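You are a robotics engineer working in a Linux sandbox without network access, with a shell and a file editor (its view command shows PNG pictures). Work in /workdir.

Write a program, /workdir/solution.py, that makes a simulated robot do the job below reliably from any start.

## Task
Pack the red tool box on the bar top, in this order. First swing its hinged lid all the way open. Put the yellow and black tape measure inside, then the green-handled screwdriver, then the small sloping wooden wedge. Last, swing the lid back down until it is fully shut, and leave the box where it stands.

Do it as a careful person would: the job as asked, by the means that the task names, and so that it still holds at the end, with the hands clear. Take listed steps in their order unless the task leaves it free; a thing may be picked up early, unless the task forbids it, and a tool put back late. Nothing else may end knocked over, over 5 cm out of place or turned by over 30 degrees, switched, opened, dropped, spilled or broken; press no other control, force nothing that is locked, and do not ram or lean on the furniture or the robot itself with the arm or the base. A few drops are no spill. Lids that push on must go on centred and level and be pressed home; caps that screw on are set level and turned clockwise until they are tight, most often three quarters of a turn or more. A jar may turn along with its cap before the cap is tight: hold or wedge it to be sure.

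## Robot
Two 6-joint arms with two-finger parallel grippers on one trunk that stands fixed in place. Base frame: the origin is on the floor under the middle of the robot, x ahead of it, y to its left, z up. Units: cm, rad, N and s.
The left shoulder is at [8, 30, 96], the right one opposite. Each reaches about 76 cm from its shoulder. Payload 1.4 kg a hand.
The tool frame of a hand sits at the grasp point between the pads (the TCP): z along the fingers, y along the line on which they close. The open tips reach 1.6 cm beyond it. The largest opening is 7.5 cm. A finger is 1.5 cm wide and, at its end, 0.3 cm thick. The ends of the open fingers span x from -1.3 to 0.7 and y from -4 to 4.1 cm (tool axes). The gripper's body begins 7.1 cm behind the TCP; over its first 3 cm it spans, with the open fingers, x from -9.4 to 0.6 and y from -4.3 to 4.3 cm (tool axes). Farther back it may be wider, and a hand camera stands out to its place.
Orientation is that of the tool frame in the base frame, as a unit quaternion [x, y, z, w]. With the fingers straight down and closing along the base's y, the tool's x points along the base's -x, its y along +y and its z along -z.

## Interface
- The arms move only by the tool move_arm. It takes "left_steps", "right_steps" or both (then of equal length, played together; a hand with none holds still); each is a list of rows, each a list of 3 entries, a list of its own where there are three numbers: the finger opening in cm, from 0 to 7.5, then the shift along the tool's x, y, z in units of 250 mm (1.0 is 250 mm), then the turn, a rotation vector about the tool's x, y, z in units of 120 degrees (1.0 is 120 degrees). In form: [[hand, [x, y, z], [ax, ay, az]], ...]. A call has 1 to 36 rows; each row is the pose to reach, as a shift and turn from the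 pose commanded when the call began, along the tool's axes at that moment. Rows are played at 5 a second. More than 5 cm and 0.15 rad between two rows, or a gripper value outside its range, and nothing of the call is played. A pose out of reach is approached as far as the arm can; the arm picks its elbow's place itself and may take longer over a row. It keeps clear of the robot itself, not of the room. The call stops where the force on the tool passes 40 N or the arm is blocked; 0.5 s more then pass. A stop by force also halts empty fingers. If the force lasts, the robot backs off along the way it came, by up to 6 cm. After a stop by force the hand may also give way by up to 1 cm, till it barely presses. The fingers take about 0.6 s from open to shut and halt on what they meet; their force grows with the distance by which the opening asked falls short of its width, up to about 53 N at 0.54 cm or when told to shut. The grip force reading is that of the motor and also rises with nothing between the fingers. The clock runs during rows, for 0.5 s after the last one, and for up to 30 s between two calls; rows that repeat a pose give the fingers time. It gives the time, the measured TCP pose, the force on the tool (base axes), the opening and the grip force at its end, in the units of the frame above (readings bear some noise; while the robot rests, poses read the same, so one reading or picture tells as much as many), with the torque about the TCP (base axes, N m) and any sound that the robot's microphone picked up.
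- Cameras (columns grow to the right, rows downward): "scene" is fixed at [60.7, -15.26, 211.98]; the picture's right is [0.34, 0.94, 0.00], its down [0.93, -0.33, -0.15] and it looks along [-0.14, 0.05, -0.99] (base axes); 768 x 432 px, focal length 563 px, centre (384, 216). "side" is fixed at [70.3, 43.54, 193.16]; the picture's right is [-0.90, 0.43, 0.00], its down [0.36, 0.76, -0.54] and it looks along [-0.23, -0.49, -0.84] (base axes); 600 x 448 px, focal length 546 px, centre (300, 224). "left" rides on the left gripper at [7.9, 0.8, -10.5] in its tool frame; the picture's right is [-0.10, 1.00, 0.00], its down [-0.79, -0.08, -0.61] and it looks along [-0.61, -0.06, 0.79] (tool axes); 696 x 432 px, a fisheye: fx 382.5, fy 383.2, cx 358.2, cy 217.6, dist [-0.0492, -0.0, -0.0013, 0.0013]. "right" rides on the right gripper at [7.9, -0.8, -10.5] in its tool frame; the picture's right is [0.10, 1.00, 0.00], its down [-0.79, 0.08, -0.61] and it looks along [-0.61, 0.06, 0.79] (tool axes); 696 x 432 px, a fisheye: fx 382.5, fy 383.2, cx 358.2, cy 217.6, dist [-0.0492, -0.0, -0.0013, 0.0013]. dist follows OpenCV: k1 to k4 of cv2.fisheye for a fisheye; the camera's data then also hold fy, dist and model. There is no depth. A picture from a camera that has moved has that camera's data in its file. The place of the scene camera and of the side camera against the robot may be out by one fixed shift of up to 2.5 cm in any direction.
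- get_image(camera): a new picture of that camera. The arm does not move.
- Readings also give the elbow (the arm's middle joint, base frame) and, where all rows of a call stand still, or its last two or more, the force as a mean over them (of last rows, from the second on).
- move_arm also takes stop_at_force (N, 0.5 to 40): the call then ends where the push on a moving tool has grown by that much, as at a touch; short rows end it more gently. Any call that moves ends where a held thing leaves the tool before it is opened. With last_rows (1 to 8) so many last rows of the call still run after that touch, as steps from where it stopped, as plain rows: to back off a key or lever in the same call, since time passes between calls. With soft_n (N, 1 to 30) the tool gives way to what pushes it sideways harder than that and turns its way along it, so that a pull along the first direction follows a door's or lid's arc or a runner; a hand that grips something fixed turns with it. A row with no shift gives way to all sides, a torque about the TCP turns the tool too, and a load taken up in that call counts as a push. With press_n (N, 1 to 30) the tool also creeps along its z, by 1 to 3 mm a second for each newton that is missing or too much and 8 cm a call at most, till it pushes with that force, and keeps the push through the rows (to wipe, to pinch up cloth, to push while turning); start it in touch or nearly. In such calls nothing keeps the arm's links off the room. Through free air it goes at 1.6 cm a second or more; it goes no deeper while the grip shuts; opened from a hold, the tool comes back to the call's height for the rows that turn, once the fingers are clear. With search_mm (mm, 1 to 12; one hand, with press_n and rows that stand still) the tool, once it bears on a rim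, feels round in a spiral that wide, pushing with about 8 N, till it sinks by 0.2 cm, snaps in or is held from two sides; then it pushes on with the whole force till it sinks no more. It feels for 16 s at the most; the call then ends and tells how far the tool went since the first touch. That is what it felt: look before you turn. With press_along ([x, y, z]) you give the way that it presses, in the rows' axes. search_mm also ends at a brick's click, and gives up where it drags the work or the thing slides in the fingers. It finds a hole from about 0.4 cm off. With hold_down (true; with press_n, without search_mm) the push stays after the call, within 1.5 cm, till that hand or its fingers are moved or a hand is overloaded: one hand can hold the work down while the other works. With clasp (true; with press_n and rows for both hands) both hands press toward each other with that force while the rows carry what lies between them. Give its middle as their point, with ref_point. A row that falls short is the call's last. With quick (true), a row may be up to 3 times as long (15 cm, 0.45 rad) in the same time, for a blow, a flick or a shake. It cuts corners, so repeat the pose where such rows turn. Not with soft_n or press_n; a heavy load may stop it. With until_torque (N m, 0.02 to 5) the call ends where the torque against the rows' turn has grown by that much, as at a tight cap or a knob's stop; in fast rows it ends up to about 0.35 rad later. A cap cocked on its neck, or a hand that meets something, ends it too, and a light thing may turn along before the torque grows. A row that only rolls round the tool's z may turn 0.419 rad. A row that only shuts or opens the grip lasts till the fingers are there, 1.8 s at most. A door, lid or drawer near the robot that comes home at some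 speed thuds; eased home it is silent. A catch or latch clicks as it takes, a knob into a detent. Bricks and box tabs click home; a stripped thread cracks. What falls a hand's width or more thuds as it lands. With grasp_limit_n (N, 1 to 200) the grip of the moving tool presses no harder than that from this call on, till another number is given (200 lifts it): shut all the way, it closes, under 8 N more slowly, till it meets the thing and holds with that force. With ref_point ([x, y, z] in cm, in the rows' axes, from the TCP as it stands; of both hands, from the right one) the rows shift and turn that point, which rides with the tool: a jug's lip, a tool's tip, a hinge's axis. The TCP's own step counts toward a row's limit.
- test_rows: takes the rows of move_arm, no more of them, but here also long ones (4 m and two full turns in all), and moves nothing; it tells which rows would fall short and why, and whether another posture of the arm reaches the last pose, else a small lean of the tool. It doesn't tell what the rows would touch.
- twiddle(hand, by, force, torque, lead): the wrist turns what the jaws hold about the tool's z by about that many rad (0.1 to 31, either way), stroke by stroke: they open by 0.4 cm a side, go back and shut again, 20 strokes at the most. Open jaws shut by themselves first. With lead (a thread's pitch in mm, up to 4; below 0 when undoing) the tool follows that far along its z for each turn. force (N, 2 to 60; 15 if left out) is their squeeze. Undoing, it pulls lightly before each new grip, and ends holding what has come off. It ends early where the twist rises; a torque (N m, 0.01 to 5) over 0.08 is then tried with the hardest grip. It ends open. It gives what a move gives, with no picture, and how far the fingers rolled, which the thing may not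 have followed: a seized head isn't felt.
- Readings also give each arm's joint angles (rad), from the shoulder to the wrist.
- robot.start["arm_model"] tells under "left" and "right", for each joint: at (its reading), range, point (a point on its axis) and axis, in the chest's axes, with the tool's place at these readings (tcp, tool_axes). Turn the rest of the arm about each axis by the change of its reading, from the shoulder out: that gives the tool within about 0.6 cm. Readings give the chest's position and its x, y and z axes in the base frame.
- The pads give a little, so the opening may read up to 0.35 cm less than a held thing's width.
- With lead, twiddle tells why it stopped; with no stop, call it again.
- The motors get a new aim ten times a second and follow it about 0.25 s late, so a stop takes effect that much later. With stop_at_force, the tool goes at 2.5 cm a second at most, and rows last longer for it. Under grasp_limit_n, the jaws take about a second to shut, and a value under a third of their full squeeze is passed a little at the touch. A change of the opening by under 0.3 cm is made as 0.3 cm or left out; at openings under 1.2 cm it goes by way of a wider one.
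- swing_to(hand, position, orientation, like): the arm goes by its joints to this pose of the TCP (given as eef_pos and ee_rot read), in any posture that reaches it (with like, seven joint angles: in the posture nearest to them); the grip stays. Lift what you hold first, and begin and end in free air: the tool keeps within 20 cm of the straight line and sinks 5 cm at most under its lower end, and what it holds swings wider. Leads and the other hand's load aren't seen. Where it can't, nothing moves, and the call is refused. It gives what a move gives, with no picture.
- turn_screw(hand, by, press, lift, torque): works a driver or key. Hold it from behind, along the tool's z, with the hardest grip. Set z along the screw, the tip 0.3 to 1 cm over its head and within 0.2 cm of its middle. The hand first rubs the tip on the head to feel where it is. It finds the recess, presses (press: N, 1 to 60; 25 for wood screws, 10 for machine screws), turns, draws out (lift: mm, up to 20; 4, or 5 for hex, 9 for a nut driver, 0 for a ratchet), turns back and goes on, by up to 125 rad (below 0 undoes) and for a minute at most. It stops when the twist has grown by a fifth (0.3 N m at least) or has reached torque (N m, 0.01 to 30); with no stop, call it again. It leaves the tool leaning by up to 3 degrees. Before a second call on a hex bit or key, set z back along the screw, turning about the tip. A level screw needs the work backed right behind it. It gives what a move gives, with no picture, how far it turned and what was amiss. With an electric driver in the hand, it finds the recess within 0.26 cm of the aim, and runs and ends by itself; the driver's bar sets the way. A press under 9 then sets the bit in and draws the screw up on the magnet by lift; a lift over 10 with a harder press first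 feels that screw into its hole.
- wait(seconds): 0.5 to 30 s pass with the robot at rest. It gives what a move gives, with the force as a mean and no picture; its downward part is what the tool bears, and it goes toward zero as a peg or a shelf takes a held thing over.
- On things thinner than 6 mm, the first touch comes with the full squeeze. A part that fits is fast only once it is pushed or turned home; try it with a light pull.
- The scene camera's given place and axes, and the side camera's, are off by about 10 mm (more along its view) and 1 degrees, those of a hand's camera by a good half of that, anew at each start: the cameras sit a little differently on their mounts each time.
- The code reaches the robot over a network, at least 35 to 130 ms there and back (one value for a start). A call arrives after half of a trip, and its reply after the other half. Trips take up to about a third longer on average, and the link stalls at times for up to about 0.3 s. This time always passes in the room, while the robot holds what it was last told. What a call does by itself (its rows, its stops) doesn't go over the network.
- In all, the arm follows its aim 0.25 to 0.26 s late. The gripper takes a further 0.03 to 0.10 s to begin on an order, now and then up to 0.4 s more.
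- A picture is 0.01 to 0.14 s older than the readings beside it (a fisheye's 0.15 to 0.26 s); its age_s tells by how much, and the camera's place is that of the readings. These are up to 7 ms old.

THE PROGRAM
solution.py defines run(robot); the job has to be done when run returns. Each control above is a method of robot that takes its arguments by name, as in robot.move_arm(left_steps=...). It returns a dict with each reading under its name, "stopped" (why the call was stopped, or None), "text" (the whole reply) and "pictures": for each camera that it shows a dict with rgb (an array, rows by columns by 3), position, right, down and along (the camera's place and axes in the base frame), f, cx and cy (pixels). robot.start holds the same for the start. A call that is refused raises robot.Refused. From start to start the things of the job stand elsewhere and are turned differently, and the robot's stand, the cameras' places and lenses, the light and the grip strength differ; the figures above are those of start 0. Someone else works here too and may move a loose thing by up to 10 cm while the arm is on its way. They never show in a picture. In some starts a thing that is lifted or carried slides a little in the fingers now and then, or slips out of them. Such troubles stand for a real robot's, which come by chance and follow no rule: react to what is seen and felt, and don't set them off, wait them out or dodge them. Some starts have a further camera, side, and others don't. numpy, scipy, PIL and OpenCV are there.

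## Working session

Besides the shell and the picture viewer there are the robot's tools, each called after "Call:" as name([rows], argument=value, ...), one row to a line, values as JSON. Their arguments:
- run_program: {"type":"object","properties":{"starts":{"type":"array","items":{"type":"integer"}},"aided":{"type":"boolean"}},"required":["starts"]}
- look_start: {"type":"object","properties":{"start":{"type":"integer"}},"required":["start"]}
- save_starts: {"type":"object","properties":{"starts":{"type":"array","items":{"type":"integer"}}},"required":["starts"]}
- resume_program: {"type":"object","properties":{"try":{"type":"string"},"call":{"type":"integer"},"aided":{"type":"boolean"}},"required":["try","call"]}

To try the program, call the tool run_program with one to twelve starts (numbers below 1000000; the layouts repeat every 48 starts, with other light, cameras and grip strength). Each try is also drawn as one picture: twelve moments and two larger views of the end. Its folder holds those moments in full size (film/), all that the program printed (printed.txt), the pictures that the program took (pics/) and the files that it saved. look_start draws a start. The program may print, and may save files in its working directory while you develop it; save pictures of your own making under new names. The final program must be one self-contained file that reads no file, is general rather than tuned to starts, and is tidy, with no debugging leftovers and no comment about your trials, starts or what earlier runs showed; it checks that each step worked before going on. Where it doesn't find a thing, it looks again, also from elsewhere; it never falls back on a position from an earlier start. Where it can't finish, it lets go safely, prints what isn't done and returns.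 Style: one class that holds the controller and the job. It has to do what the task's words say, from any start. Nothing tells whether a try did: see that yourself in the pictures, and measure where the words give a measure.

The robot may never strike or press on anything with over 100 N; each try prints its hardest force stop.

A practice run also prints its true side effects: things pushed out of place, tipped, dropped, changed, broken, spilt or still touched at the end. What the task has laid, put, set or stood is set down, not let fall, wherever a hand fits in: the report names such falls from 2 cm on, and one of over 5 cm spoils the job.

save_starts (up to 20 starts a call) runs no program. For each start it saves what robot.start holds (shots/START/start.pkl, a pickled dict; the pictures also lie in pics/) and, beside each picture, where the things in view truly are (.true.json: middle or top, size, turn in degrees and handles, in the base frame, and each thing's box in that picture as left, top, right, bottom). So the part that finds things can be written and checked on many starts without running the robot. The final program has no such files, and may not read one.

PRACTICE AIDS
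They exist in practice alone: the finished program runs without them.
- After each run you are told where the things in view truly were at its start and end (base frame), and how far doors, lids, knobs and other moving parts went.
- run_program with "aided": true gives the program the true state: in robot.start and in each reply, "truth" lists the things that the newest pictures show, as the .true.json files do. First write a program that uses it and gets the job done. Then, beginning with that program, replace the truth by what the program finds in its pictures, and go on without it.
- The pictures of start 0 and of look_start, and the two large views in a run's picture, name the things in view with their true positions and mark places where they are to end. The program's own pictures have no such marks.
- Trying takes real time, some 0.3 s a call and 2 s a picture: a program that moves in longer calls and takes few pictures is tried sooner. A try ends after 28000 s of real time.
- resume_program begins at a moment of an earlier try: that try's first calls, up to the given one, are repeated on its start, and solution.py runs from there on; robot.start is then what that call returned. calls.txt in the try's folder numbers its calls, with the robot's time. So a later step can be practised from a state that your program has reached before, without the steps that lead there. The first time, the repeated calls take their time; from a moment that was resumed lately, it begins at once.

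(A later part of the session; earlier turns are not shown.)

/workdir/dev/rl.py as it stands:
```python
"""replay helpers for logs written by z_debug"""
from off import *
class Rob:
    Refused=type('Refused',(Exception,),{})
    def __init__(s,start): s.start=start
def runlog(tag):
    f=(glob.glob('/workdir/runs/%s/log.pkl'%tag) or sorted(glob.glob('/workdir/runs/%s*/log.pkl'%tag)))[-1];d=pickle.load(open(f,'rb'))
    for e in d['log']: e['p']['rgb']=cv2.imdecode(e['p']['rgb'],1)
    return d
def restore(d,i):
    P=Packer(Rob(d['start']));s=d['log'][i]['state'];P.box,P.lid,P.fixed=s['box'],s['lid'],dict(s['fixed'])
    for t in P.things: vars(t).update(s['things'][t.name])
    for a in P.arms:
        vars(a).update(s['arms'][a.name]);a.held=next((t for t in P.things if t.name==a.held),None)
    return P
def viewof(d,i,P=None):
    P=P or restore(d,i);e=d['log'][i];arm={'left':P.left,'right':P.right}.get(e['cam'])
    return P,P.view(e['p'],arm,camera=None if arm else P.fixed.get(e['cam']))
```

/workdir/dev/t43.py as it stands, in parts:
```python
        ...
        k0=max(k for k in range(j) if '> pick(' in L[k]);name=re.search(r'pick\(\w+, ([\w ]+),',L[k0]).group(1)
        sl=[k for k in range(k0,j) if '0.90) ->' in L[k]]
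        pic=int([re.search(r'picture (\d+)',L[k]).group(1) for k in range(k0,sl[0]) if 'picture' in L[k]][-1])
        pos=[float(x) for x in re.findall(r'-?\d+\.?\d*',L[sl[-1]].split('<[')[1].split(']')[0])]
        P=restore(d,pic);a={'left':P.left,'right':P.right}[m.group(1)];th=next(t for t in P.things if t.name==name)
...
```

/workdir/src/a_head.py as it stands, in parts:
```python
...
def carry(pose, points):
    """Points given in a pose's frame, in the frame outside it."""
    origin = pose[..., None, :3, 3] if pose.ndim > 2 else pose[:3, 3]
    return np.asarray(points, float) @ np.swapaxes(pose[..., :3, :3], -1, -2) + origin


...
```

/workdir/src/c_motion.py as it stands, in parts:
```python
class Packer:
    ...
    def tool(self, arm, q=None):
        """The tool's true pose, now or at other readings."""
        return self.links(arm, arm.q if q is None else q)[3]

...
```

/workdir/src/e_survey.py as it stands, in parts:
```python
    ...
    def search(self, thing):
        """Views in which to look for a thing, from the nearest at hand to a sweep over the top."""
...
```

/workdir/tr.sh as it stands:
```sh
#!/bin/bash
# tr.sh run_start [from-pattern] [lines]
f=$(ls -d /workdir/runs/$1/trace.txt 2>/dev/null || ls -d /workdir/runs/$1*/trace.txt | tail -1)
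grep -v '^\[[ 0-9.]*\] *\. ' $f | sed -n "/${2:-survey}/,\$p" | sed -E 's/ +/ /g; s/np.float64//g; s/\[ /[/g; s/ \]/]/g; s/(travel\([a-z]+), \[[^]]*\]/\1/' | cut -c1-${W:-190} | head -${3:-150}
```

View /workdir/runs/030_start211034/film.png

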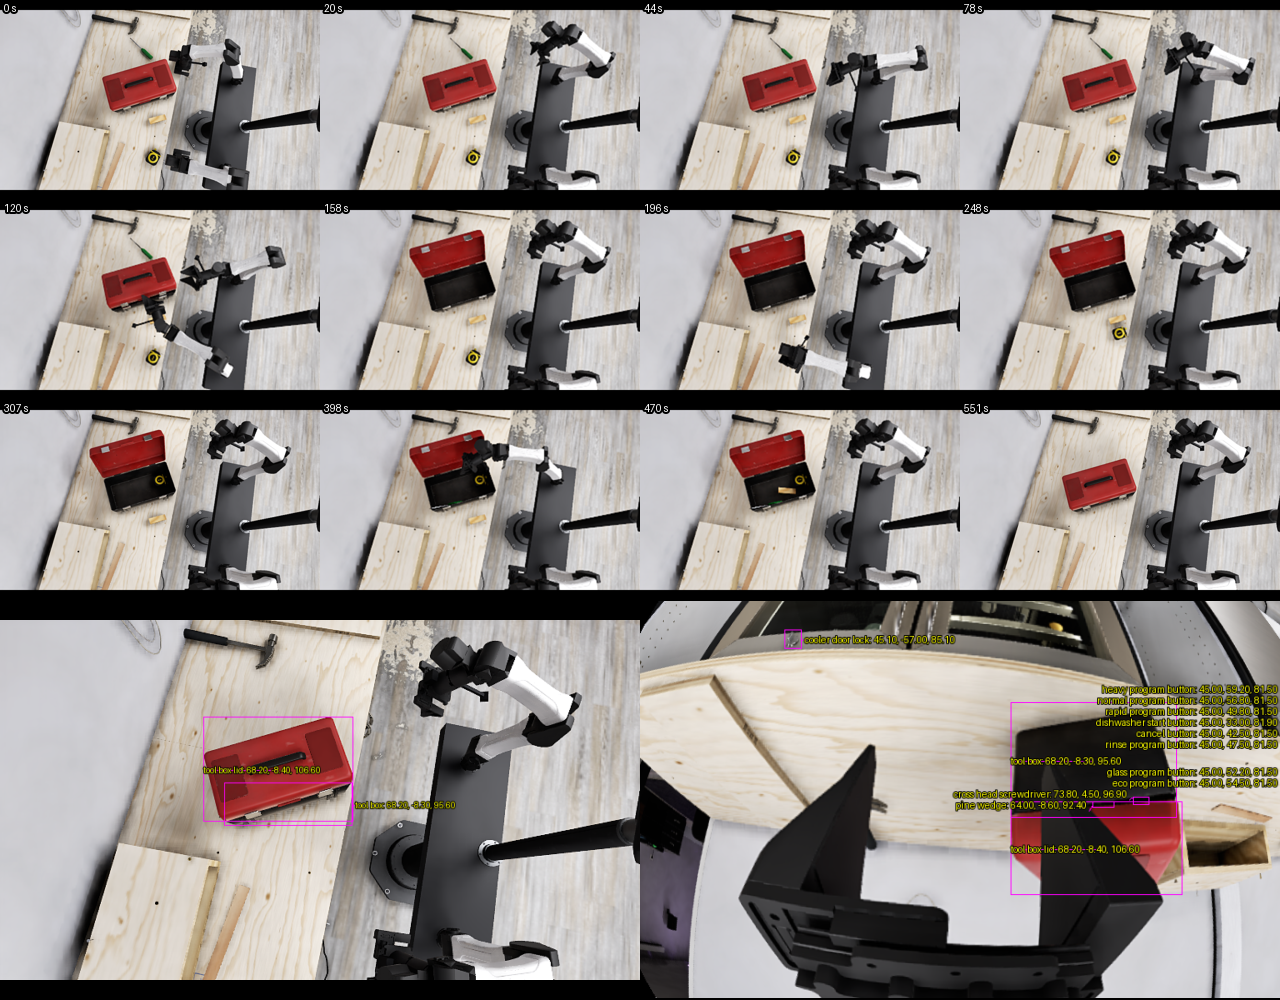

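```bash
cd /workdir && for f in runs/028*/trace.txt runs/030*/trace.txt; do echo -n "$(grep '< check_box' $f | sed -E 's/.*lid ([-0-9.]+).*/\1/' | tr '\n' ' ') | "; done; echo; grep -h "out of reach" runs/030_start203931/trace.txt | cut -c1-500; grep -h "held thing left" runs/030_start211034/trace.txt | cut -c1-400; ./tr.sh 030_start209278 'pack(wedge' 32 | cut -c1-150
cat > dev/t46.py <<'E'
from rl import *
import re
for f in sorted(glob.glob('/workdir/runs/02[5-8]*/trace.txt')+glob.glob('/workdir/runs/030*/trace.txt')):
    tag=f.split('/')[-2];d=None;o=[]
    L=[re.sub(r' +',' ',l.rstrip()) for l in open(f) if not re.match(r'\[[ 0-9.]*\] *\. ',l)]
    for k0,l in enumerate(L):
        m=re.search(r'> pick\((\w+), screwdriver',l)
        if not m: continue
        j=next(k for k in range(k0,len(L)) if '< pick' in L[k])
        sl=[k for k in range(k0,j) if '0.90) ->' in L[k]]
        if len(sl)<2: continue
        d=d or runlog(tag)
        pic=int([re.search(r'picture (\d+)',L[k]).group(1) for k in range(k0,sl[0]) if 'picture' in L[k]][-1])
        num=lambda s:[float(x) for x in re.findall(r'-?\d+\.?\d*',s)]
        pos=num(L[sl[-1]].split('<[')[1].split(']')[0]);z=num([L[k] for k in range(k0,sl[0]) if '= sight' in L[k]][-1].split('<[')[1])[2]
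        P=restore(d,pic);a={'left':P.left,'right':P.right}[m.group(1)];T=P.tool(a,a.goal).copy();T[:3,3]=pos
        w=[num(L[k].split(' w ')[1])[0] for k in range(sl[-1],j) if ', 0) ->' in L[k]]
        o.append('bite %.2f roll %2.0f tilt %2.0f w %s'%(z-carry(T,[(-.4,0,1.6),(.7,0,1.6)])[:,2].min(),abs(np.degrees(np.arcsin(T[2,1]))),np.degrees(np.arccos(-T[2,2])),w))
    if any(float(x.split()[1])<0.8 for x in o): print(tag,int(tag.split('start')[1])%48,o)
E
cd dev; python t46.py
```

```text
104.3 104.2 0.0  | 106.6 105.5 0.1  | 105.5 104.3 0.2  | 105.8 106.0 -0.2  | 104.5 105.2 -0.1  | 105.5 106.1 0.0  | 104.2 105.1 -0.0  | 104.6 105.3 0.1  | 104.5 106.1 0.0  | 105.2 105.0 0.2  | 104.5 105.6 -0.1  | 105.3 104.5 0.0  | 105.0 106.2 0.0  | 105.4 104.3 -0.3  | 105.6 105.7 0.0  | 104.1 105.5 -0.1  | 104.9 105.9 0.0  | 105.0 105.3 -0.2  | 104.1 104.0 1.8  | 105.9 106.4 -0.3  | 105.0 105.7 -0.0  | 105.2 105.2 -0.1  | 
[122  342.0]           !! move_arm None ["right hand out of reach, approached as far as the arm can: row 1 (row 1: the arm can't take that pose from this posture; short by 0.0 cm and 0.07 rad)"]
[154  397.9]       !! move_arm stopped in row 32 (right hand): the held thing left the tool; the commanded pose is now the measured one ['heard: thud', 'stopped in row 32 (right hand): the held thing left the tool; the commanded pose is now the measured one']
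[212 541.2] > pack(wedge)
[212 541.2] > locate(wedge)
[213 541.2] picture 56 left
[213 541.2] = sight(view, wedge) -> False <[54.88 10.29 90.04] z[-0. -0. 1.]> yaw 31 (2s cpu)
[214 541.2] picture 57 left
[214 541.2] = sight(view, wedge) -> False <[54.88 10.29 90.04] z[-0. -0. 1.]> yaw 31 (3s cpu)
[215 541.2] picture 58 right
[215 541.2] = sight(view, wedge) -> True <[56.33 8.86 90.23] z[-0. -0. 1.]> yaw 30 
[215 541.2] < locate -> None <[56.33 8.86 90.23] z[-0. -0. 1.]> yaw 30 (5s cpu)
[215 541.2] > plan(wedge, [])
[215 541.2] = landings(left, wedge, arr(22, 4, 4), 4.90, 5) -> n=110 [26.02 26.34 26.9] (4s cpu)
[215 541.2] = landings(right, wedge, arr(22, 4, 4), 4.90, 5) -> n=110 [1.84 3.55 3.73] (4s cpu)
[215 541.2] < plan -> move(left drag0[-1.07 -0.75] cost 12.3) (25s cpu)
[215 541.2] > drag(left, wedge, n=1 [0.62])
[216 573.8] = grip(left, 2.16) -> None miss [-0.26 0.19 0.18 -0. -0. -0.] w 2.16 
[217 577.4] = travel(left) -> True miss [0.02 -0.16 0.17 0. -0. 0.] w 2.16 
[218 577.4] picture 59 left
[218 577.4] = sight(view, wedge) -> False <[56.33 8.86 90.23] z[-0. -0. 1.]> yaw 30 
[219 577.4] picture 60 left
[219 577.4] = sight(view, wedge) -> False <[56.33 8.86 90.23] z[-0. -0. 1.]> yaw 30 
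[219 577.4] = confirm(left, wedge) -> False 
[220 581.0] = grip(left, 7.50) -> None miss [0.22 -0.23 0.11 0.01 0.01 0.] w 7.51 
[220 581.0] < drag -> None 
[220 581.0] > locate(wedge)
[221 581.0] picture 61 left
[221 581.0] = sight(view, wedge) -> False <[56.33 8.86 90.23] z[-0. -0. 1.]> yaw 30 
[222 585.6] = travel(left) -> True miss [0.11 -0.12 0.08 0. 0. -0.] w 7.51 
[223 585.6] picture 62 left
[223 585.6] = sight(view, wedge) -> True <[54.81 7.74 90.81] z[-0. -0. 1.]> yaw 31 
[223 585.6] < locate -> None <[54.81 7.74 90.81] z[-0. -0. 1.]> yaw 31 
[223 585.6] > plan(wedge, [('drag', 'left', 0)])
[223 585.6] = landings(left, wedge, arr(22, 4, 4), 4.90, 5) -> n=110 [23.58 23.84 25.25] (4s cpu)
025_start3002 26 ['bite 0.39 roll 16 tilt 49 w [2.46]']
025_start567891 3 ['bite 0.79 roll  6 tilt 45 w [2.54]']
027_start3002 26 ['bite 0.33 roll 17 tilt 51 w [0.0]', 'bite 0.33 roll 17 tilt 50 w [2.46]', 'bite 1.05 roll  0 tilt 33 w [2.49]']
028_start110010 42 ['bite 0.69 roll  9 tilt 43 w [2.56]']
028_start300003 3 ['bite 0.60 roll 10 tilt 39 w [2.57]']
030_start200374 22 ['bite 0.73 roll  7 tilt  7 w [2.55]', 'bite 1.04 roll  0 tilt 33 w [2.52]']
030_start211034 26 ['bite 0.33 roll 17 tilt 48 w [0.0]', 'bite 0.31 roll 17 tilt 54 w [2.48]']
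```

```bash
cd /workdir && ls && wc -l src/*.py && cat src/g_plan.py
```

```text
build.sh
dev
dg.py
ll.sh
mkresume.py
old
pics
runs
shots
solution.py
src
start0
tr.sh
   100 src/a2_fit.py
    14 src/a3_colour.py
   264 src/a_head.py
   118 src/b_model.py
   293 src/c_motion.py
   245 src/d_see.py
   102 src/e_survey.py
   176 src/f_lid.py
   243 src/g_plan.py
   168 src/h_job.py
    40 src/x_collect.py
   146 src/z_debug.py
    40 src/z_inject.py
    46 src/zz_resume.py
  1995 total
    # ------------------------------------------------------------ planning the way of a thing
    # A grasp is a row of pitch (degrees), flip (0 or 1), place along the thing and two skews (each -1 to 1).

    def some_grasps(self, count):
        """So many grasps at random."""
        grasps = self.random.uniform([-55, 0, -1, -1, -1], [55, 2, 1, 1, 1], (count, 5))
        grasps[:, 1] //= 1
        return grasps

    @staticmethod
    def grasping(thing, grasps):
        """For grasps of a thing as it lies: the tool's poses, how far it backs off to be over the thing, how awkward
        they are, and the thing's pose in the hand once the fingers have set it straight."""
        point, leeway, axis, width, play = min(thing.grips,
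                                               key=lambda grip: grip[3] + 20 * abs(thing.pose[2, :3] @ grip[2]))
        across, opening = thing.pose[:3, :3] @ axis, min(width + 2.3, WIDE)
        pitch, flip, along, yaw, roll = np.clip(grasps, [-55, 0, -1, -1, -1], [55, 1, 1, 1, 1]).T
        points = point + np.outer(leeway * along, [1, 0, 0])
        straight = shift(carry(thing.pose, points)) @ turn(2, np.arctan2(-across[0], across[1]))
        facing = aim(0, pitch, 180 * flip)
        tools = straight @ turn(2, radians(play * yaw)) @ turn(0, radians(play * roll / 2)) @ facing
        ends = carry(tools, grid((-0.4, 0.7), (-opening / 2, opening / 2), (TIP,)))[..., 2].min(1)
        lifts = short(ends, lowest(thing.pose, thing) + 0.25)
        raised = shift(0, 0, lifts / tools[:, 2, 2])
        return Record(tools=tools @ raised, holds=inv(straight @ facing @ raised) @ thing.pose,
                      width=width, opening=opening, parting=min(width + 1.3, WIDE),
                      over=(carry(thing.pose, thing.corners)[:, 2].max() + 0.6 - ends - lifts) / -tools[:, 2, 2],
                      costs=(pitch / 70) ** 2 + play * (0.05 * abs(yaw) + 0.06 * abs(roll)) + 0.3 * along ** 2)

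    def strain(self, arm, tools, approaches, load=None, **conditions):
        """How tight it is for an arm at tool poses and on the approach to them."""
        q = np.array([self.joints(arm, poses) for poses in (tools, approaches)])
        slack = self.slack(arm, q).min(0)
        clear, heights, able = np.zeros(len(tools)), np.zeros(len(tools)), slack > -0.15
        if able.any():
            rooms = [self.room(arm, angles[able], load=load and (load[0], load[1][able]), **conditions) for angles in q]
            clear[able], heights[able] = np.min(rooms, 0)
        return self.tightness(slack, np.maximum(clear, -3), heights) + 40 * ~able

    def taking(self, arm, thing, grasps, moves=np.eye(4)):
        """The costs of grasps where a thing lies, or after moves of it over the top."""
        hold = self.grasping(thing, grasps)
        tools, gaps = moves @ hold.tools, []
        parts = [balls for _, balls in arm_balls(hold.opening)]
        for balls, blocks in ((np.vstack(parts[3:6]), thing.blocks), (np.vstack(parts[3:]), thing.spare)):
            points = carry(inv(thing.pose) @ hold.tools, balls[:, :3])
            gaps += [(distance(points, shift(middle), half) - balls[:, 3]).min(1) for middle, half in blocks]
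        approaches = tools @ shift(0, 0, -hold.over - 2)
        return (hold.costs + self.tightness(1, np.min(gaps, 0) + 0.5, 1)
                + self.strain(arm, tools, approaches, opening=hold.opening, ignore=("arm", thing.name)))

    def landings(self, arm, thing, holds, opening, tries, spot=None, extra=None, loyalty=0.0):
        """Ways to set a thing down in the box, or at a spot on the top, so many for each of some holds, the best first.

        extra gives further costs for the thing's poses; loyalty keeps the ways apart, each near where it began."""
        frame, floor = (level(self.box), self.box[2, 3] + FLOOR) if spot is None else (spot, TOP)
        lying = inv(level(thing.pose)) @ thing.pose
        ends = grid((-0.4, 0.7), (-opening / 2, opening / 2), (TIP,))

        def place(values):
            x, y, yaw, tilt_x, tilt_y, lift, number = values.T[:7]
            poses = frame @ shift(x, y, 0) @ turn(2, yaw) @ turn(0, tilt_x) @ turn(1, tilt_y) @ lying
            tools = poses @ inv(holds)[number.astype(int)]
            bottom = np.minimum(lowest(poses, thing), carry(tools, ends)[..., 2].min(1))
            raised = shift(0, 0, floor + short(-lift, 0) - bottom)
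            return raised @ poses, raised @ tools

        def rate(values):
            poses, tools = place(values)
            drops = short(lying[2, 3] - lowest(lying, thing) + floor, poses[:, 2, 3])
            costs = (drops + 2 * short(1.2, drops) + 10 * short(3, drops) + norm(values[:, 3:5] * thing.tippy, axis=1)
                     + 8 * (opening == WIDE) * abs(tools[:, 2, 1]))
            if spot is None:
                extent = abs(carry(inv(self.box) @ poses, thing.balls[:, :3])[..., :2]).max(1)
                costs += 10 * short([18, 8.4], extent).sum(1)
            else:
                costs += norm(values[:, :3] * [1, 1, 10], axis=1)
            return costs + self.strain(arm, tools, shift(0, 0, 3) @ tools, (thing, holds[values[:, 6].astype(int)]),
                                       opening=opening, ignore=("arm", thing.name))

        def full_rate(values):
            return (rate(values) + loyalty * norm(values[:, :2] - values[:, 7:], axis=1)
                    + (extra(place(values)[0]) if extra else 0))

        span = np.array([16, 7, np.pi, 0.4, 0.4, 1, 0]) if spot is None else np.array([1, 1, 0.1, 0.3, 0.3, 0.5, 0])
        samples = self.random.uniform(-span, span, (len(holds), 250 * tries, 7))
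        samples[..., 6] = np.arange(len(holds))[:, None]
        best = np.argsort(rate(samples.reshape(-1, 7)).reshape(len(holds), -1))[:, :tries, None]
        samples = np.take_along_axis(samples, best, 1).reshape(-1, 7)
        values = climb(self.random, full_rate, np.c_[samples, samples[:, :2]],
                       np.r_[np.minimum(span, [2, 1.5, 0.3, 0.15, 0.15, 0.6, 0]), 0, 0], 20, brood=10)[0]
        poses, tools = place(values)
        return Record(poses=poses, tools=tools, numbers=values[:, 6].astype(int), costs=rate(values))

    def stowing(self, arm, thing):
        """A function that gives, for grasps, the cost of setting a thing down in the box with them."""
        hold, table = self.grasping(thing, PLAIN_GRASPS), np.full(len(PLAIN_GRASPS), 99.0)
        landings = self.landings(arm, thing, hold.holds, hold.parting, 5)
        np.minimum.at(table, landings.numbers, landings.costs)
        return lambda grasps: np.where(grasps[:, 1], *[np.interp(grasps[:, 0], PLAIN_GRASPS[::2, 0], table[flip::2])
                                                       for flip in (1, 0)])

    def foresight(self, thing):
        """A function that gives, for poses of a thing in the box, what it then costs to set down the later things."""
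        pools = []
        for later in self.things[[other.name for other in self.things].index(thing.name) + 1:]:
            later, balls, costs = Record(**{**vars(later), "pose": shift(0, 0, TOP)}), [], []
            hold = self.grasping(later, PLAIN_GRASPS[abs(PLAIN_GRASPS[:, 0]) > 10])
            hand = np.vstack([part for _, part in arm_balls(hold.parting)[4:]])
            for arm in self.arms:
                found = self.landings(arm, later, hold.holds, hold.parting, 6, loyalty=0.5)
                balls.extend(np.hstack([carry(found.tools, hand[:, :3]), carry(found.poses, later.balls[:, :3])]))
                costs.extend(found.costs)
            best = np.argsort(costs)[:50]
            pools.append((np.array(balls)[best], np.r_[hand[:, 3], later.balls[:, 3]], np.array(costs)[best]))

        def rate(poses):
            total = 0
            for points, radii, costs in pools:
                gaps = np.min([distance(points.reshape(-1, 3), poses @ shift(middle), half)
                               for middle, half in thing.blocks], 0)
                costs = costs + 3 * short((gaps.reshape(len(poses), len(costs), -1) - radii).min(2), 0.6)
                total -= np.log(np.exp(-1.5 * costs).sum(1) + 1e-30) / 1.5
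            return total

        return rate

    def vacancy(self, thing):
        """A function that gives, for moves of a thing over the top, how much room it then has.

        Room counts from all that doesn't look like bare top; the edge and what is known may be somewhat nearer."""
        corner = np.array([self.edge() - 5, self.box[1, 3] - 55, TOP])
        cells = corner + grid(range(45), range(125), (0,))
        others = [(pose, half) for name, pose, half in self.blocks(self.left)
                  if name not in ("arm", "trunk", "lid", thing.name)]
        others.append((self.box, (20, 10, 9)))
        bare = np.min([distance(cells, *block) for block in others + [bound(thing.pose, thing.balls)]], 0) < 6
        bare |= cells[:, 0] < self.edge() + 2
        for view in self.left.views + self.right.views:
            taken = opened(np.any(list(vars(view.masks).values()), 0), 5) | view.hidden
            camera = self.tool(view.arm, view.q) @ view.arm.mount
            bare |= ~sample(taken, project(view.picture, carry(inv(camera), cells)))
        bare = bare.reshape(45, 125)
        bare[-1], bare[:, [0, -1]] = False, False
        gaps = np.subtract(*[cv2.distanceTransform(mask.astype("u1"), cv2.DIST_L2, 5) for mask in (bare, ~bare)])

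        def rate(moves):
            points = carry(moves @ thing.pose, thing.balls[:, :3])
            rooms = [sample(gaps, (points - corner)[..., 1::-1])] + [2 + distance(points, *block) for block in others]
            inland = (moves @ thing.pose)[:, 0, 3] - self.edge() - 2
            return np.minimum((np.min(rooms, 0) - thing.balls[:, 3]).min(1), 1.5 * inland)

        return rate

    def dragging(self, arm, thing, drags, roll):
        """For drags with the fingertips pressed on a thing: the tool's first poses, the opening, costs and moves.

        A drag is a row of the way along x and y, and of the fingers' heading and tilt (degrees).  Two tips keep the
        thing from turning but only hold while they are steep; a hand that is rolled aside drags with one."""
        opening, most = (0, 55) if roll else (0.6 * thing.grips[0][3], 40)
        x, y, heading, tilt = np.clip(drags, [-20, -20, -360, -most], [20, 20, 360, most]).T
        moves, middle = shift(x, y, 0), carry(thing.pose, thing.grips[0][0])
        faces = solid(carry(thing.pose, thing.corners)).faces
        faces = faces[faces[:, 2] > 0.1]
        top = middle - [0, 0, (faces @ [*middle, 1] / faces[:, 2]).max()]
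        starts = shift(top - 0.4 * unit(moves[:, :3, 3])) @ aim(heading, tilt, roll) @ shift(-0.2, 0, -TIP)
        costs = sum(self.strain(arm, tools, shift(0, 0, 4) @ tools, opening=opening, ignore=("arm", thing.name))
                    for tools in (starts, moves @ starts))
        return Record(starts=starts, opening=opening, moves=moves,
                      costs=0.4 * costs + 0.08 * np.hypot(x, y) + (tilt / 45) ** 2 + 2 * bool(roll))

    def plan(self, thing, failed):
        """The next move for a thing: into the box, or else to a spot from which that goes better.

        failed lists the kinds of move that have been tried in vain; each time makes them dearer."""
        stowing = {arm.name: self.stowing(arm, thing) for arm in self.arms}
        sway, here = np.array([10, 0, 0.4, 0.4, 0.4]), inv(level(thing.pose))

        def finish(arm, grasps, moves=np.eye(4)):
            return self.taking(arm, thing, grasps, moves) + stowing[arm.name](grasps)

        def best(rate, samples, spread, rounds):
            values, costs = climb(self.random, rate, samples, spread, rounds, 2 * rounds, 10)
            return values[:1], costs[0]

        def option(kind, cost, **details):
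            return Record(kind=kind, cost=cost + 2 * failed.count(kind), **details)

        def direct(arm):
            grasp, cost = best(lambda grasps: finish(arm, grasps), self.some_grasps(500), sway, 10)
            return option(("direct", arm.name), cost, arm=arm, hold=self.grasping(thing, grasp), spot=None)

        def relay(arm, second, takes):
            def spots(values):
                return shift(values[:, 0], values[:, 1], TOP) @ turn(2, values[:, 2])

            def rate(values):
                moves = spots(values) @ here
                return (0.5 * self.taking(arm, thing, values[:, 3:8])
                        + 0.5 * self.taking(arm, thing, values[:, 3:8] * [1, 1, 1, 0, 0], moves)
                        + finish(second, values[:, 8:], moves) + crowding(moves))

            places = [self.edge(), self.box[1, 3], 0] + self.random.uniform([3, -45, 0], [25, 50, 7], (30000, 3))
            places = places[vacancy(spots(places) @ here) > 2.4][:8000]
            samples = np.c_[places, self.random.choice(takes, len(places)), self.some_grasps(len(places))]
            values, cost = best(rate, samples, np.r_[2, 2, 0.2, sway, sway], 20)
            return option(("relay", arm.name), cost + 2, arm=arm, hold=self.grasping(thing, values[:, 3:8]),
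                          spot=spots(values)[0])

        def drag(arm, roll):
            def rate(values):
                drags, grasps = self.dragging(arm, thing, values[:, :4], roll), values[:, 4:]
                later = np.min([self.taking(taker, thing, grasps, drags.moves)
                                + np.minimum(stowing[taker.name](grasps), 6) for taker in self.arms], 0)
                ways = [vacancy(shift(share * drags.moves[:, :3, 3])) for share in (0, 0.25, 0.5, 0.75)]
                return drags.costs + later + crowding(drags.moves) + 10 * short(np.min(ways, 0), min(ways[0][0], 2.6))

            samples = self.random.uniform([-16, -14, -180, -55], [6, 14, 180, 55], (5000, 4))
            values, cost = best(rate, np.c_[samples, self.some_grasps(5000)], np.r_[2, 2, 12, 8, sway], 20)
            return option(("drag", arm.name, roll), cost + 2.5, arm=arm, hold=None,
                          drag=self.dragging(arm, thing, values[:, :4], roll))

        def crowding(moves):
            room = vacancy(moves)
            return 0.3 * short(room, 4.5) ** 2 + 30 * short(room, 2.6)

        moves = [direct(arm) for arm in self.arms]
        if min(move.cost for move in moves) > 4.5:
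            vacancy, easiest = self.vacancy(thing), np.inf
            for arm in self.arms:
                takes, costs = climb(self.random, lambda grasps: self.taking(arm, thing, grasps),
                                     self.some_grasps(600), sway / 2, 4, 100, 4)
                easiest = min(easiest, costs[0])
                if costs[0] < 10:
                    moves += [relay(arm, second, takes[costs < costs[0] + 3]) for second in self.arms
                              if stowing[second.name](self.some_grasps(200)).min() < 10]
            if min(move.cost for move in moves) > (7.5 if easiest > 2.5 or len(failed) > 2 else 25):
                nearer = self.left if thing.pose[1, 3] > 0 else self.right
                moves += [drag(nearer, roll) for roll in (0, 90, -90)]
        move = min(moves, key=lambda move: move.cost)
        if move.cost > 45:
            raise RuntimeError(f"the {thing.name} is out of reach")
        return move
```

```bash
cd /workdir && cat src/h_job.py src/f_lid.py
```

```text
    # ------------------------------------------------------------ handling the things

    def confirm(self, arm, thing):
        """Looks at a thing again; tells whether it is still about where it was taken to be."""
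        before = thing.pose
        return any(self.sight(self.look(arm), thing) for _ in range(2)) and apart(thing, before, thing.pose) < 3

    def drag(self, arm, thing, drag):
        """Draws a thing over the top with the fingertips pressed on it."""
        start, move = inv(thing.pose) @ drag.starts[0], drag.moves[0]
        self.grip(arm, drag.opening)
        if self.travel(arm, self.joints(arm, shift(0, 0, 4) @ thing.pose @ start)) and self.confirm(arm, thing):
            start = thing.pose @ start
            self.slide(arm, shift(0, 0, 1.5) @ start)
            self.settle(arm, 0.3)
            if self.slide(arm, start, 0.7, [0, 0, -PRESS]):
                self.slide(arm, move @ start, 0.9, PRESS * (0.5 * unit(move[:3, 3]) - [0, 0, 1]))
                thing.pose = move @ thing.pose
            self.rise(arm, 5, np.zeros(3))
        self.grip(arm, WIDE)

    def pick(self, arm, thing, hold):
        """Takes a thing off the top, aiming by the hand's camera; tells whether the hand has it."""
        grasp, over = inv(thing.pose) @ hold.tools[0], hold.over[0]
        play = min((hold.opening - hold.width) / 5, 0.3)
        self.grip(arm, hold.opening)
        if not (self.travel(arm, self.joints(arm, thing.pose @ grasp @ shift(0, 0, -over - 2)))
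                and self.confirm(arm, thing)):
            return False
        for _ in range(4):
            self.slide(arm, thing.pose @ grasp @ shift(0, 0, -over))
            self.settle(arm, [0.25, play, 0.25], 8)
            if not self.confirm(arm, thing):
                return False
            if abs((inv(self.tool(arm)) @ thing.pose @ grasp)[1, 3]) < 1.2 * play:
                break
        target = thing.pose @ grasp
        if all(self.slide(arm, pose, 0.9) and norm((self.tool(arm) - pose)[:3, 3]) < 0.9
               for pose in (target @ shift(0, 0, -max(over - 2.5, 0)), target)):
            self.settle(arm, [0.4, 1, 0.2], 2)
            self.grip(arm, 0)
            if abs(arm.width - hold.width) < 0.9:
                arm.held, thing.in_hand, thing.carried = thing, hold.holds[0], True
                if self.rise(arm, 5, [0, 0, thing.weight]) and self.holds(arm):
                    return True
        self.release(arm, hold.opening)
        self.slide(arm, target @ shift(0, 0, -over - 2))
        return False

    @staticmethod
    def holds(arm):
        """Whether the shut fingers still have something between them."""
        return arm.width > 1

    def release(self, arm, opening):
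        """Opens the hand; what it held is then taken to be where it was held."""
        arm.force = np.zeros(3)
        if arm.held:
            arm.held.pose, arm.held = self.tool(arm) @ arm.held.in_hand, None
        self.grip(arm, opening, gently=True)

    def put(self, arm, opening, spot, extra=None):
        """Sets what the hand holds down in the box, or at a spot on the top; tells whether it has left the hand."""
        thing = arm.held
        for _ in range(4):
            tools = self.landings(arm, thing, thing.in_hand[None], opening, 24, spot, extra).tools
            shafts = (self.shaft(arm, tool, 6 if spot is not None else RIM + 2.5, opening) for tool in tools[:6])
            path = next((shaft for shaft in shafts
                         if shaft is not None and self.travel(arm, shaft[-1], 3) or not self.holds(arm)), None)
            if self.holds(arm) and path is not None and self.lower(arm, path):
                self.let_go(arm, path, opening)
                thing.packed = spot is None
                return True
            if not self.holds(arm):
                self.release(arm, WIDE)
                return True
        return False

    def lower(self, arm, path):
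        """Goes down a shaft until what the hand holds rests; comes back up if something is in the way."""
        self.settle(arm, 0.4, 2)
        if self.play(arm, path[:1:-1], 1.3, rest=2) and self.holds(arm):
            self.settle(arm, 0.3, 3)
            self.slide(arm, shift(0, 0, -0.2) @ self.tool(arm, path[0]), 0.7, np.zeros(3))
            return True
        self.play(arm, path[np.argmin(norm(path - arm.q, axis=1)):], 1.3, rest=2)
        return False

    def let_go(self, arm, path, opening):
        """Opens the hand at the foot of a shaft and comes up.

        What barely fits between the fingers may jam and come along, so they feel for it once they should be over it."""
        thing, width = arm.held, arm.width
        self.release(arm, opening)
        top = carry(thing.pose, thing.corners)[:, 2].max() - TOP
        over = min((self.room(arm, path)[1] < top + 0.3).sum(), len(path) - 1)
        for roll in (0.1, -0.1, 0.15) if opening == WIDE else ():
            self.play(arm, path[1:over + 1], 1.3, rest=2)
            self.grip(arm, width - 1.5)
            if arm.width < width - 0.8:
                self.play(arm, path[over:], 1.3, rest=2)
                return
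            self.play(arm, path[over::-1], 1.0)
            self.grip(arm, WIDE)
            for angle in (roll, -roll / 3, 0):
                self.slide(arm, self.tool(arm, path[0]) @ turn(2, angle))
        self.play(arm, path, 1.3, rest=2)

    def pack(self, thing):
        """Moves a thing, in as many stages and attempts as it takes, until it is seen in the box."""
        tried, before = [], None
        for _ in range(18):
            self.locate(thing)
            if thing.packed:
                return
            if before is None or apart(thing, before, thing.pose) > 3:
                tried, before = [], thing.pose
            move = self.plan(thing, tried)
            tried.append(move.kind)
            self.park(self.left if move.arm is self.right else self.right)
            if move.hold is None:
                self.drag(move.arm, thing, move.drag)
                continue
            origin, foresight = level(thing.pose), self.foresight(thing) if move.spot is None else None
            if not self.pick(move.arm, thing, move.hold):
                continue
            if not (self.put(move.arm, move.hold.parting, move.spot, foresight)
                    or self.put(move.arm, move.hold.parting, origin)):
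                raise RuntimeError(f"no place was found for the {thing.name}")
        raise RuntimeError(f"the {thing.name} couldn't be brought into the box")

    # ------------------------------------------------------------ the job

    def clear(self):
        """Opens both hands, low over the top if they hold something, and draws them back."""
        for arm in self.arms:
            if arm.held:
                while (lowest(self.tool(arm) @ arm.held.in_hand, arm.held) > TOP + 1
                       and self.room(arm, arm.q[None])[0] > 1):
                    if not self.slide(arm, shift(0, 0, -1) @ self.tool(arm, arm.goal)):
                        break
                self.release(arm, WIDE)
                self.slide(arm, shift(0, 0, 6) @ self.tool(arm, arm.goal))
            self.park(arm)

    def check_place(self):
        """Makes sure that the box stands where it stood."""
        if norm((self.box - self.home)[:2, 3]) > 4:
            raise RuntimeError("the box was moved")

    def run(self):
        """Does the steps in their order, and prints how far it got."""
        steps = [("open the lid", lambda: (self.survey(), self.open_lid()))]
        steps += [(f"put in the {thing.name}", lambda thing=thing: self.pack(thing)) for thing in self.things]
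        steps += [("shut the lid", self.shut_lid), ("leave the box where it stands", self.check_place)]
        try:
            while steps:
                steps[0][1]()
                self.clear()
                steps.pop(0)
            print("Done: the box is packed and shut.")
        except (RuntimeError, ValueError, self.robot.Refused) as trouble:
            self.clear()
            print(f"Not done, as {trouble}:", ", ".join(name for name, _ in steps))


def run(robot):
    Packer(robot).run()
    # ------------------------------------------------------------ the lid
    # The left hand lifts it ajar by its lip; from there on the right hand has its end between the fingers.

    def hook(self, facing, angle, out, below=0.0):
        """The left tool's pose when its lower fingertip is so far out from the box's front, under the lip."""
        lip = (swung(angle) @ [0, 10.45, 12.6, 1])[..., :3]
        tip = shift(0.2, -np.sign(facing[2, 1]) * WIDE / 2, TIP)
        return self.box @ shift(lip) @ shift(0, out, -below) @ facing @ inv(tip)

    def cage(self, seat, angle, depth):
        """The right tool's pose when the lid's near end lies so deep between its fingers."""
        return self.box @ swung(angle) @ seat @ shift(0, 0, depth)

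    def choose(self, arm, options, poses, checked):
        """The option whose poses the arm reaches with most to spare; the first few must be clear of things."""
        def merit(option):
            q = self.joints(arm, poses(option[0]))
            slack = self.slack(arm, q).min()
            clear = self.room(arm, q[:checked], touch=("lid", "box"))[0].min() if slack > -0.04 else 0
            return min(slack, 0.2) + 0.1 * min(clear, 2.5) - option[1] if clear > 0.5 else -np.inf

        best = max(options, key=merit)
        if merit(best) == -np.inf:
            raise RuntimeError("the lid is out of reach")
        return best[0]

    def choose_facing(self):
        """The left tool's orientation, in the box frame, for lifting the lip."""
        options = [(aim(slant - 90, tilt, roll), 0.003 * abs(slant) + 0.004 * (88 - tilt))
                   for slant, tilt, roll in grid(range(-40, 41, 5), (88, 80), (90, -90))]
        return self.choose(self.left, options, lambda facing: np.array(
            [self.hook(facing, angle, out, 1) for angle, out in ((0, 5), (0, 0), (AJAR, 5), (AJAR + 4, -1))]), 3)

    def choose_seat(self):
        """The right tool's pose at the lid's end, in the lid's frame, for the whole swing."""
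        options = [(shift(-20.3, HINGE[1] + radius, 15.35) @ aim(slant, 90, -90),
                    0.002 * abs(slant) + 0.01 * abs(radius - 16))
                   for radius, slant in grid((13, 14.5, 16, 17.5), range(-45, 46, 5))]
        steps = [(AJAR, -5), (AJAR, 2), (FULLY_OPEN, -5)] + [(angle, 2) for angle in range(AJAR - 4, FULLY_OPEN + 9, 8)]
        return self.choose(self.right, options, lambda seat: np.array([self.cage(seat, *step) for step in steps]), 1)

    def swing(self, arm, poses, angles, radius, pace):
        """Moves through poses while bearing the lid at these angles, so far from its hinge."""
        q = self.joints(arm, poses)
        lifts = LID_MOMENT * np.sin(radians(LID_BALANCE - angles)) / radius
        forces = lifts[:, None] * (self.box @ swung(angles))[:, :3, 2]
        self.lid = angles[-1]
        return self.slack(arm, q).min() > -0.05 and self.play(arm, q, pace, forces, rest=2)

    def swing_hook(self, facing, first, last):
        """Bears the lid from one angle to another; the higher it is, the closer the fingertip keeps to its front."""
        angles = np.linspace(first, last, 12)
        outs = np.interp(angles, sorted((first, last)), (0.2, -0.3)) - self.deeper
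        return self.swing(self.left, self.hook(facing, angles, outs), angles, 21.5, 1.0)

    def swing_cage(self, seat, first, last):
        """Takes the lid from one angle to another between the right fingers."""
        angles = np.linspace(first, last, 2 + int(abs(last - first) / 3))
        return self.swing(self.right, self.cage(seat, angles, 2), angles, seat[1, 3] - HINGE[1], 1.4)

    def aloft(self, arm):
        """How far a hand is over its goal: it rises without a load that it expects, and stays up on what it meets."""
        return self.tool(arm)[2, 3] - self.tool(arm, arm.goal)[2, 3]

    def lift_lip(self, facing, angle):
        """Raises the lid to an angle with the left fingertip under its lip; goes deeper if it feels no weight."""
        arm = self.left
        if not self.travel(arm, self.joints(arm, self.hook(facing, self.lid, 5, 1.2))):
            return False
        view = self.look(arm)
        if not self.follow_box(view):
            self.follow_box(view, looses=(5,))
        start = max(self.lid, 0)
        for _ in range(4):
            for out, within in ((2, 0.15), (0.8, 0.15), (0.2 - self.deeper, 0.5)):
                if not self.slide(arm, self.hook(facing, start, out, 1.2), 1.0):
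                    return False
                self.settle(arm, within)
            if not self.swing_hook(facing, start, angle):
                return False
            if self.aloft(arm) < 1.1:
                return True
            self.lid, self.deeper = start, min(self.deeper + 0.35, 1.1)
            self.slide(arm, self.hook(facing, angle, 4), 1.0, np.zeros(3))
        return False

    def lower_lip(self, facing):
        """Eases the lid home.  If the fingertip is caught on the rim, it lifts again, tips down and steps outward."""
        arm = self.left
        self.swing_hook(facing, max(self.lid, 5), 4)
        bearing = arm.force
        for out, dip in ((0.6, 0), (1.0, 8), (1.5, 16), (2.1, 20)):
            tipped, out = turn(0, radians(dip)) @ facing, out - self.deeper
            for step in (out - 0.4, out):
                self.slide(arm, self.hook(tipped, 3.5, step), 0.6, bearing)
            self.slide(arm, self.hook(tipped, 0, out, 1.5), 0.4, np.zeros(3))
            if self.aloft(arm) < 0.9:
                break
        self.lid = 0.0

    def leave_lip(self):
        """Draws the left fingertip out from under the lip, and the arm back."""
        start = self.tool(self.left, self.left.goal)
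        for out in (1, 6):
            self.slide(self.left, shift(out * self.box[:3, 1] - [0, 0, 0.7]) @ start, 1.2, np.zeros(3))
        self.park(self.left)

    def enter_cage(self, seat):
        """Slides the right fingers round the lid's end, where the hand's camera shows it."""
        arm = self.right
        for _ in range(2):
            if not (self.follow_box(self.look(arm), [1]) and self.lid > 9
                    and self.slide(arm, self.cage(seat, self.lid, -4))):
                return False
            self.settle(arm, 0.25)
        if not self.slide(arm, self.cage(seat, self.lid, 2), 1.2):
            return False
        self.grip(arm, 6.5, gently=True)
        return True

    def leave_cage(self, seat):
        """Draws the right fingers off the lid's end, and the arm back."""
        arm = self.right
        arm.force = np.zeros(3)
        self.grip(arm, WIDE, gently=True)
        self.follow_box(self.look(arm))
        for depth in (2, -5):
            self.slide(arm, self.cage(seat, self.lid, depth), 1.2)
        self.park(arm)

    def open_lid(self):
        """Swings the lid up until it is seen to stand at its stop."""
        for _ in range(4):
            shut, seat = self.lid < 9, self.choose_seat()
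            ready = self.travel(self.right, self.joints(self.right, self.cage(seat, max(self.lid, AJAR), -5)))
            facing = self.choose_facing() if shut else None
            if ready and shut:
                ready = self.lift_lip(facing, AJAR)
            caged = ready and self.enter_cage(seat) and self.swing_cage(seat, self.lid, min(self.lid + 5, FULLY_OPEN))
            if shut:
                if not caged and self.lid > 2:
                    self.lower_lip(facing)
                self.leave_lip()
            if caged:
                self.swing_cage(seat, self.lid, FULLY_OPEN + 1)
                self.lid = FULLY_OPEN
                self.leave_cage(seat)
            self.park(self.right)
            self.check_box()
            if self.lid > FULLY_OPEN - 3:
                return
        raise RuntimeError("the lid didn't open")

    def shut_lid(self):
        """Swings the lid down until it is seen to be shut."""
        for _ in range(4):
            self.check_box()
            if self.lid < 2:
                return
            seat = self.choose_seat()
            if (self.travel(self.right, self.joints(self.right, self.cage(seat, self.lid, -5)))
                    and self.enter_cage(seat) and self.swing_cage(seat, self.lid, AJAR)):
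                facing = self.choose_facing()
                hooked = self.lift_lip(facing, AJAR + 3)
                if not hooked:
                    self.leave_lip()
                    self.swing_cage(seat, self.lid, 3)
                left_sees = self.box
                self.leave_cage(seat)
                if hooked:
                    self.box = left_sees
                    self.lower_lip(facing)
                    self.leave_lip()
            self.park(self.right)
        raise RuntimeError("the lid didn't shut")
```

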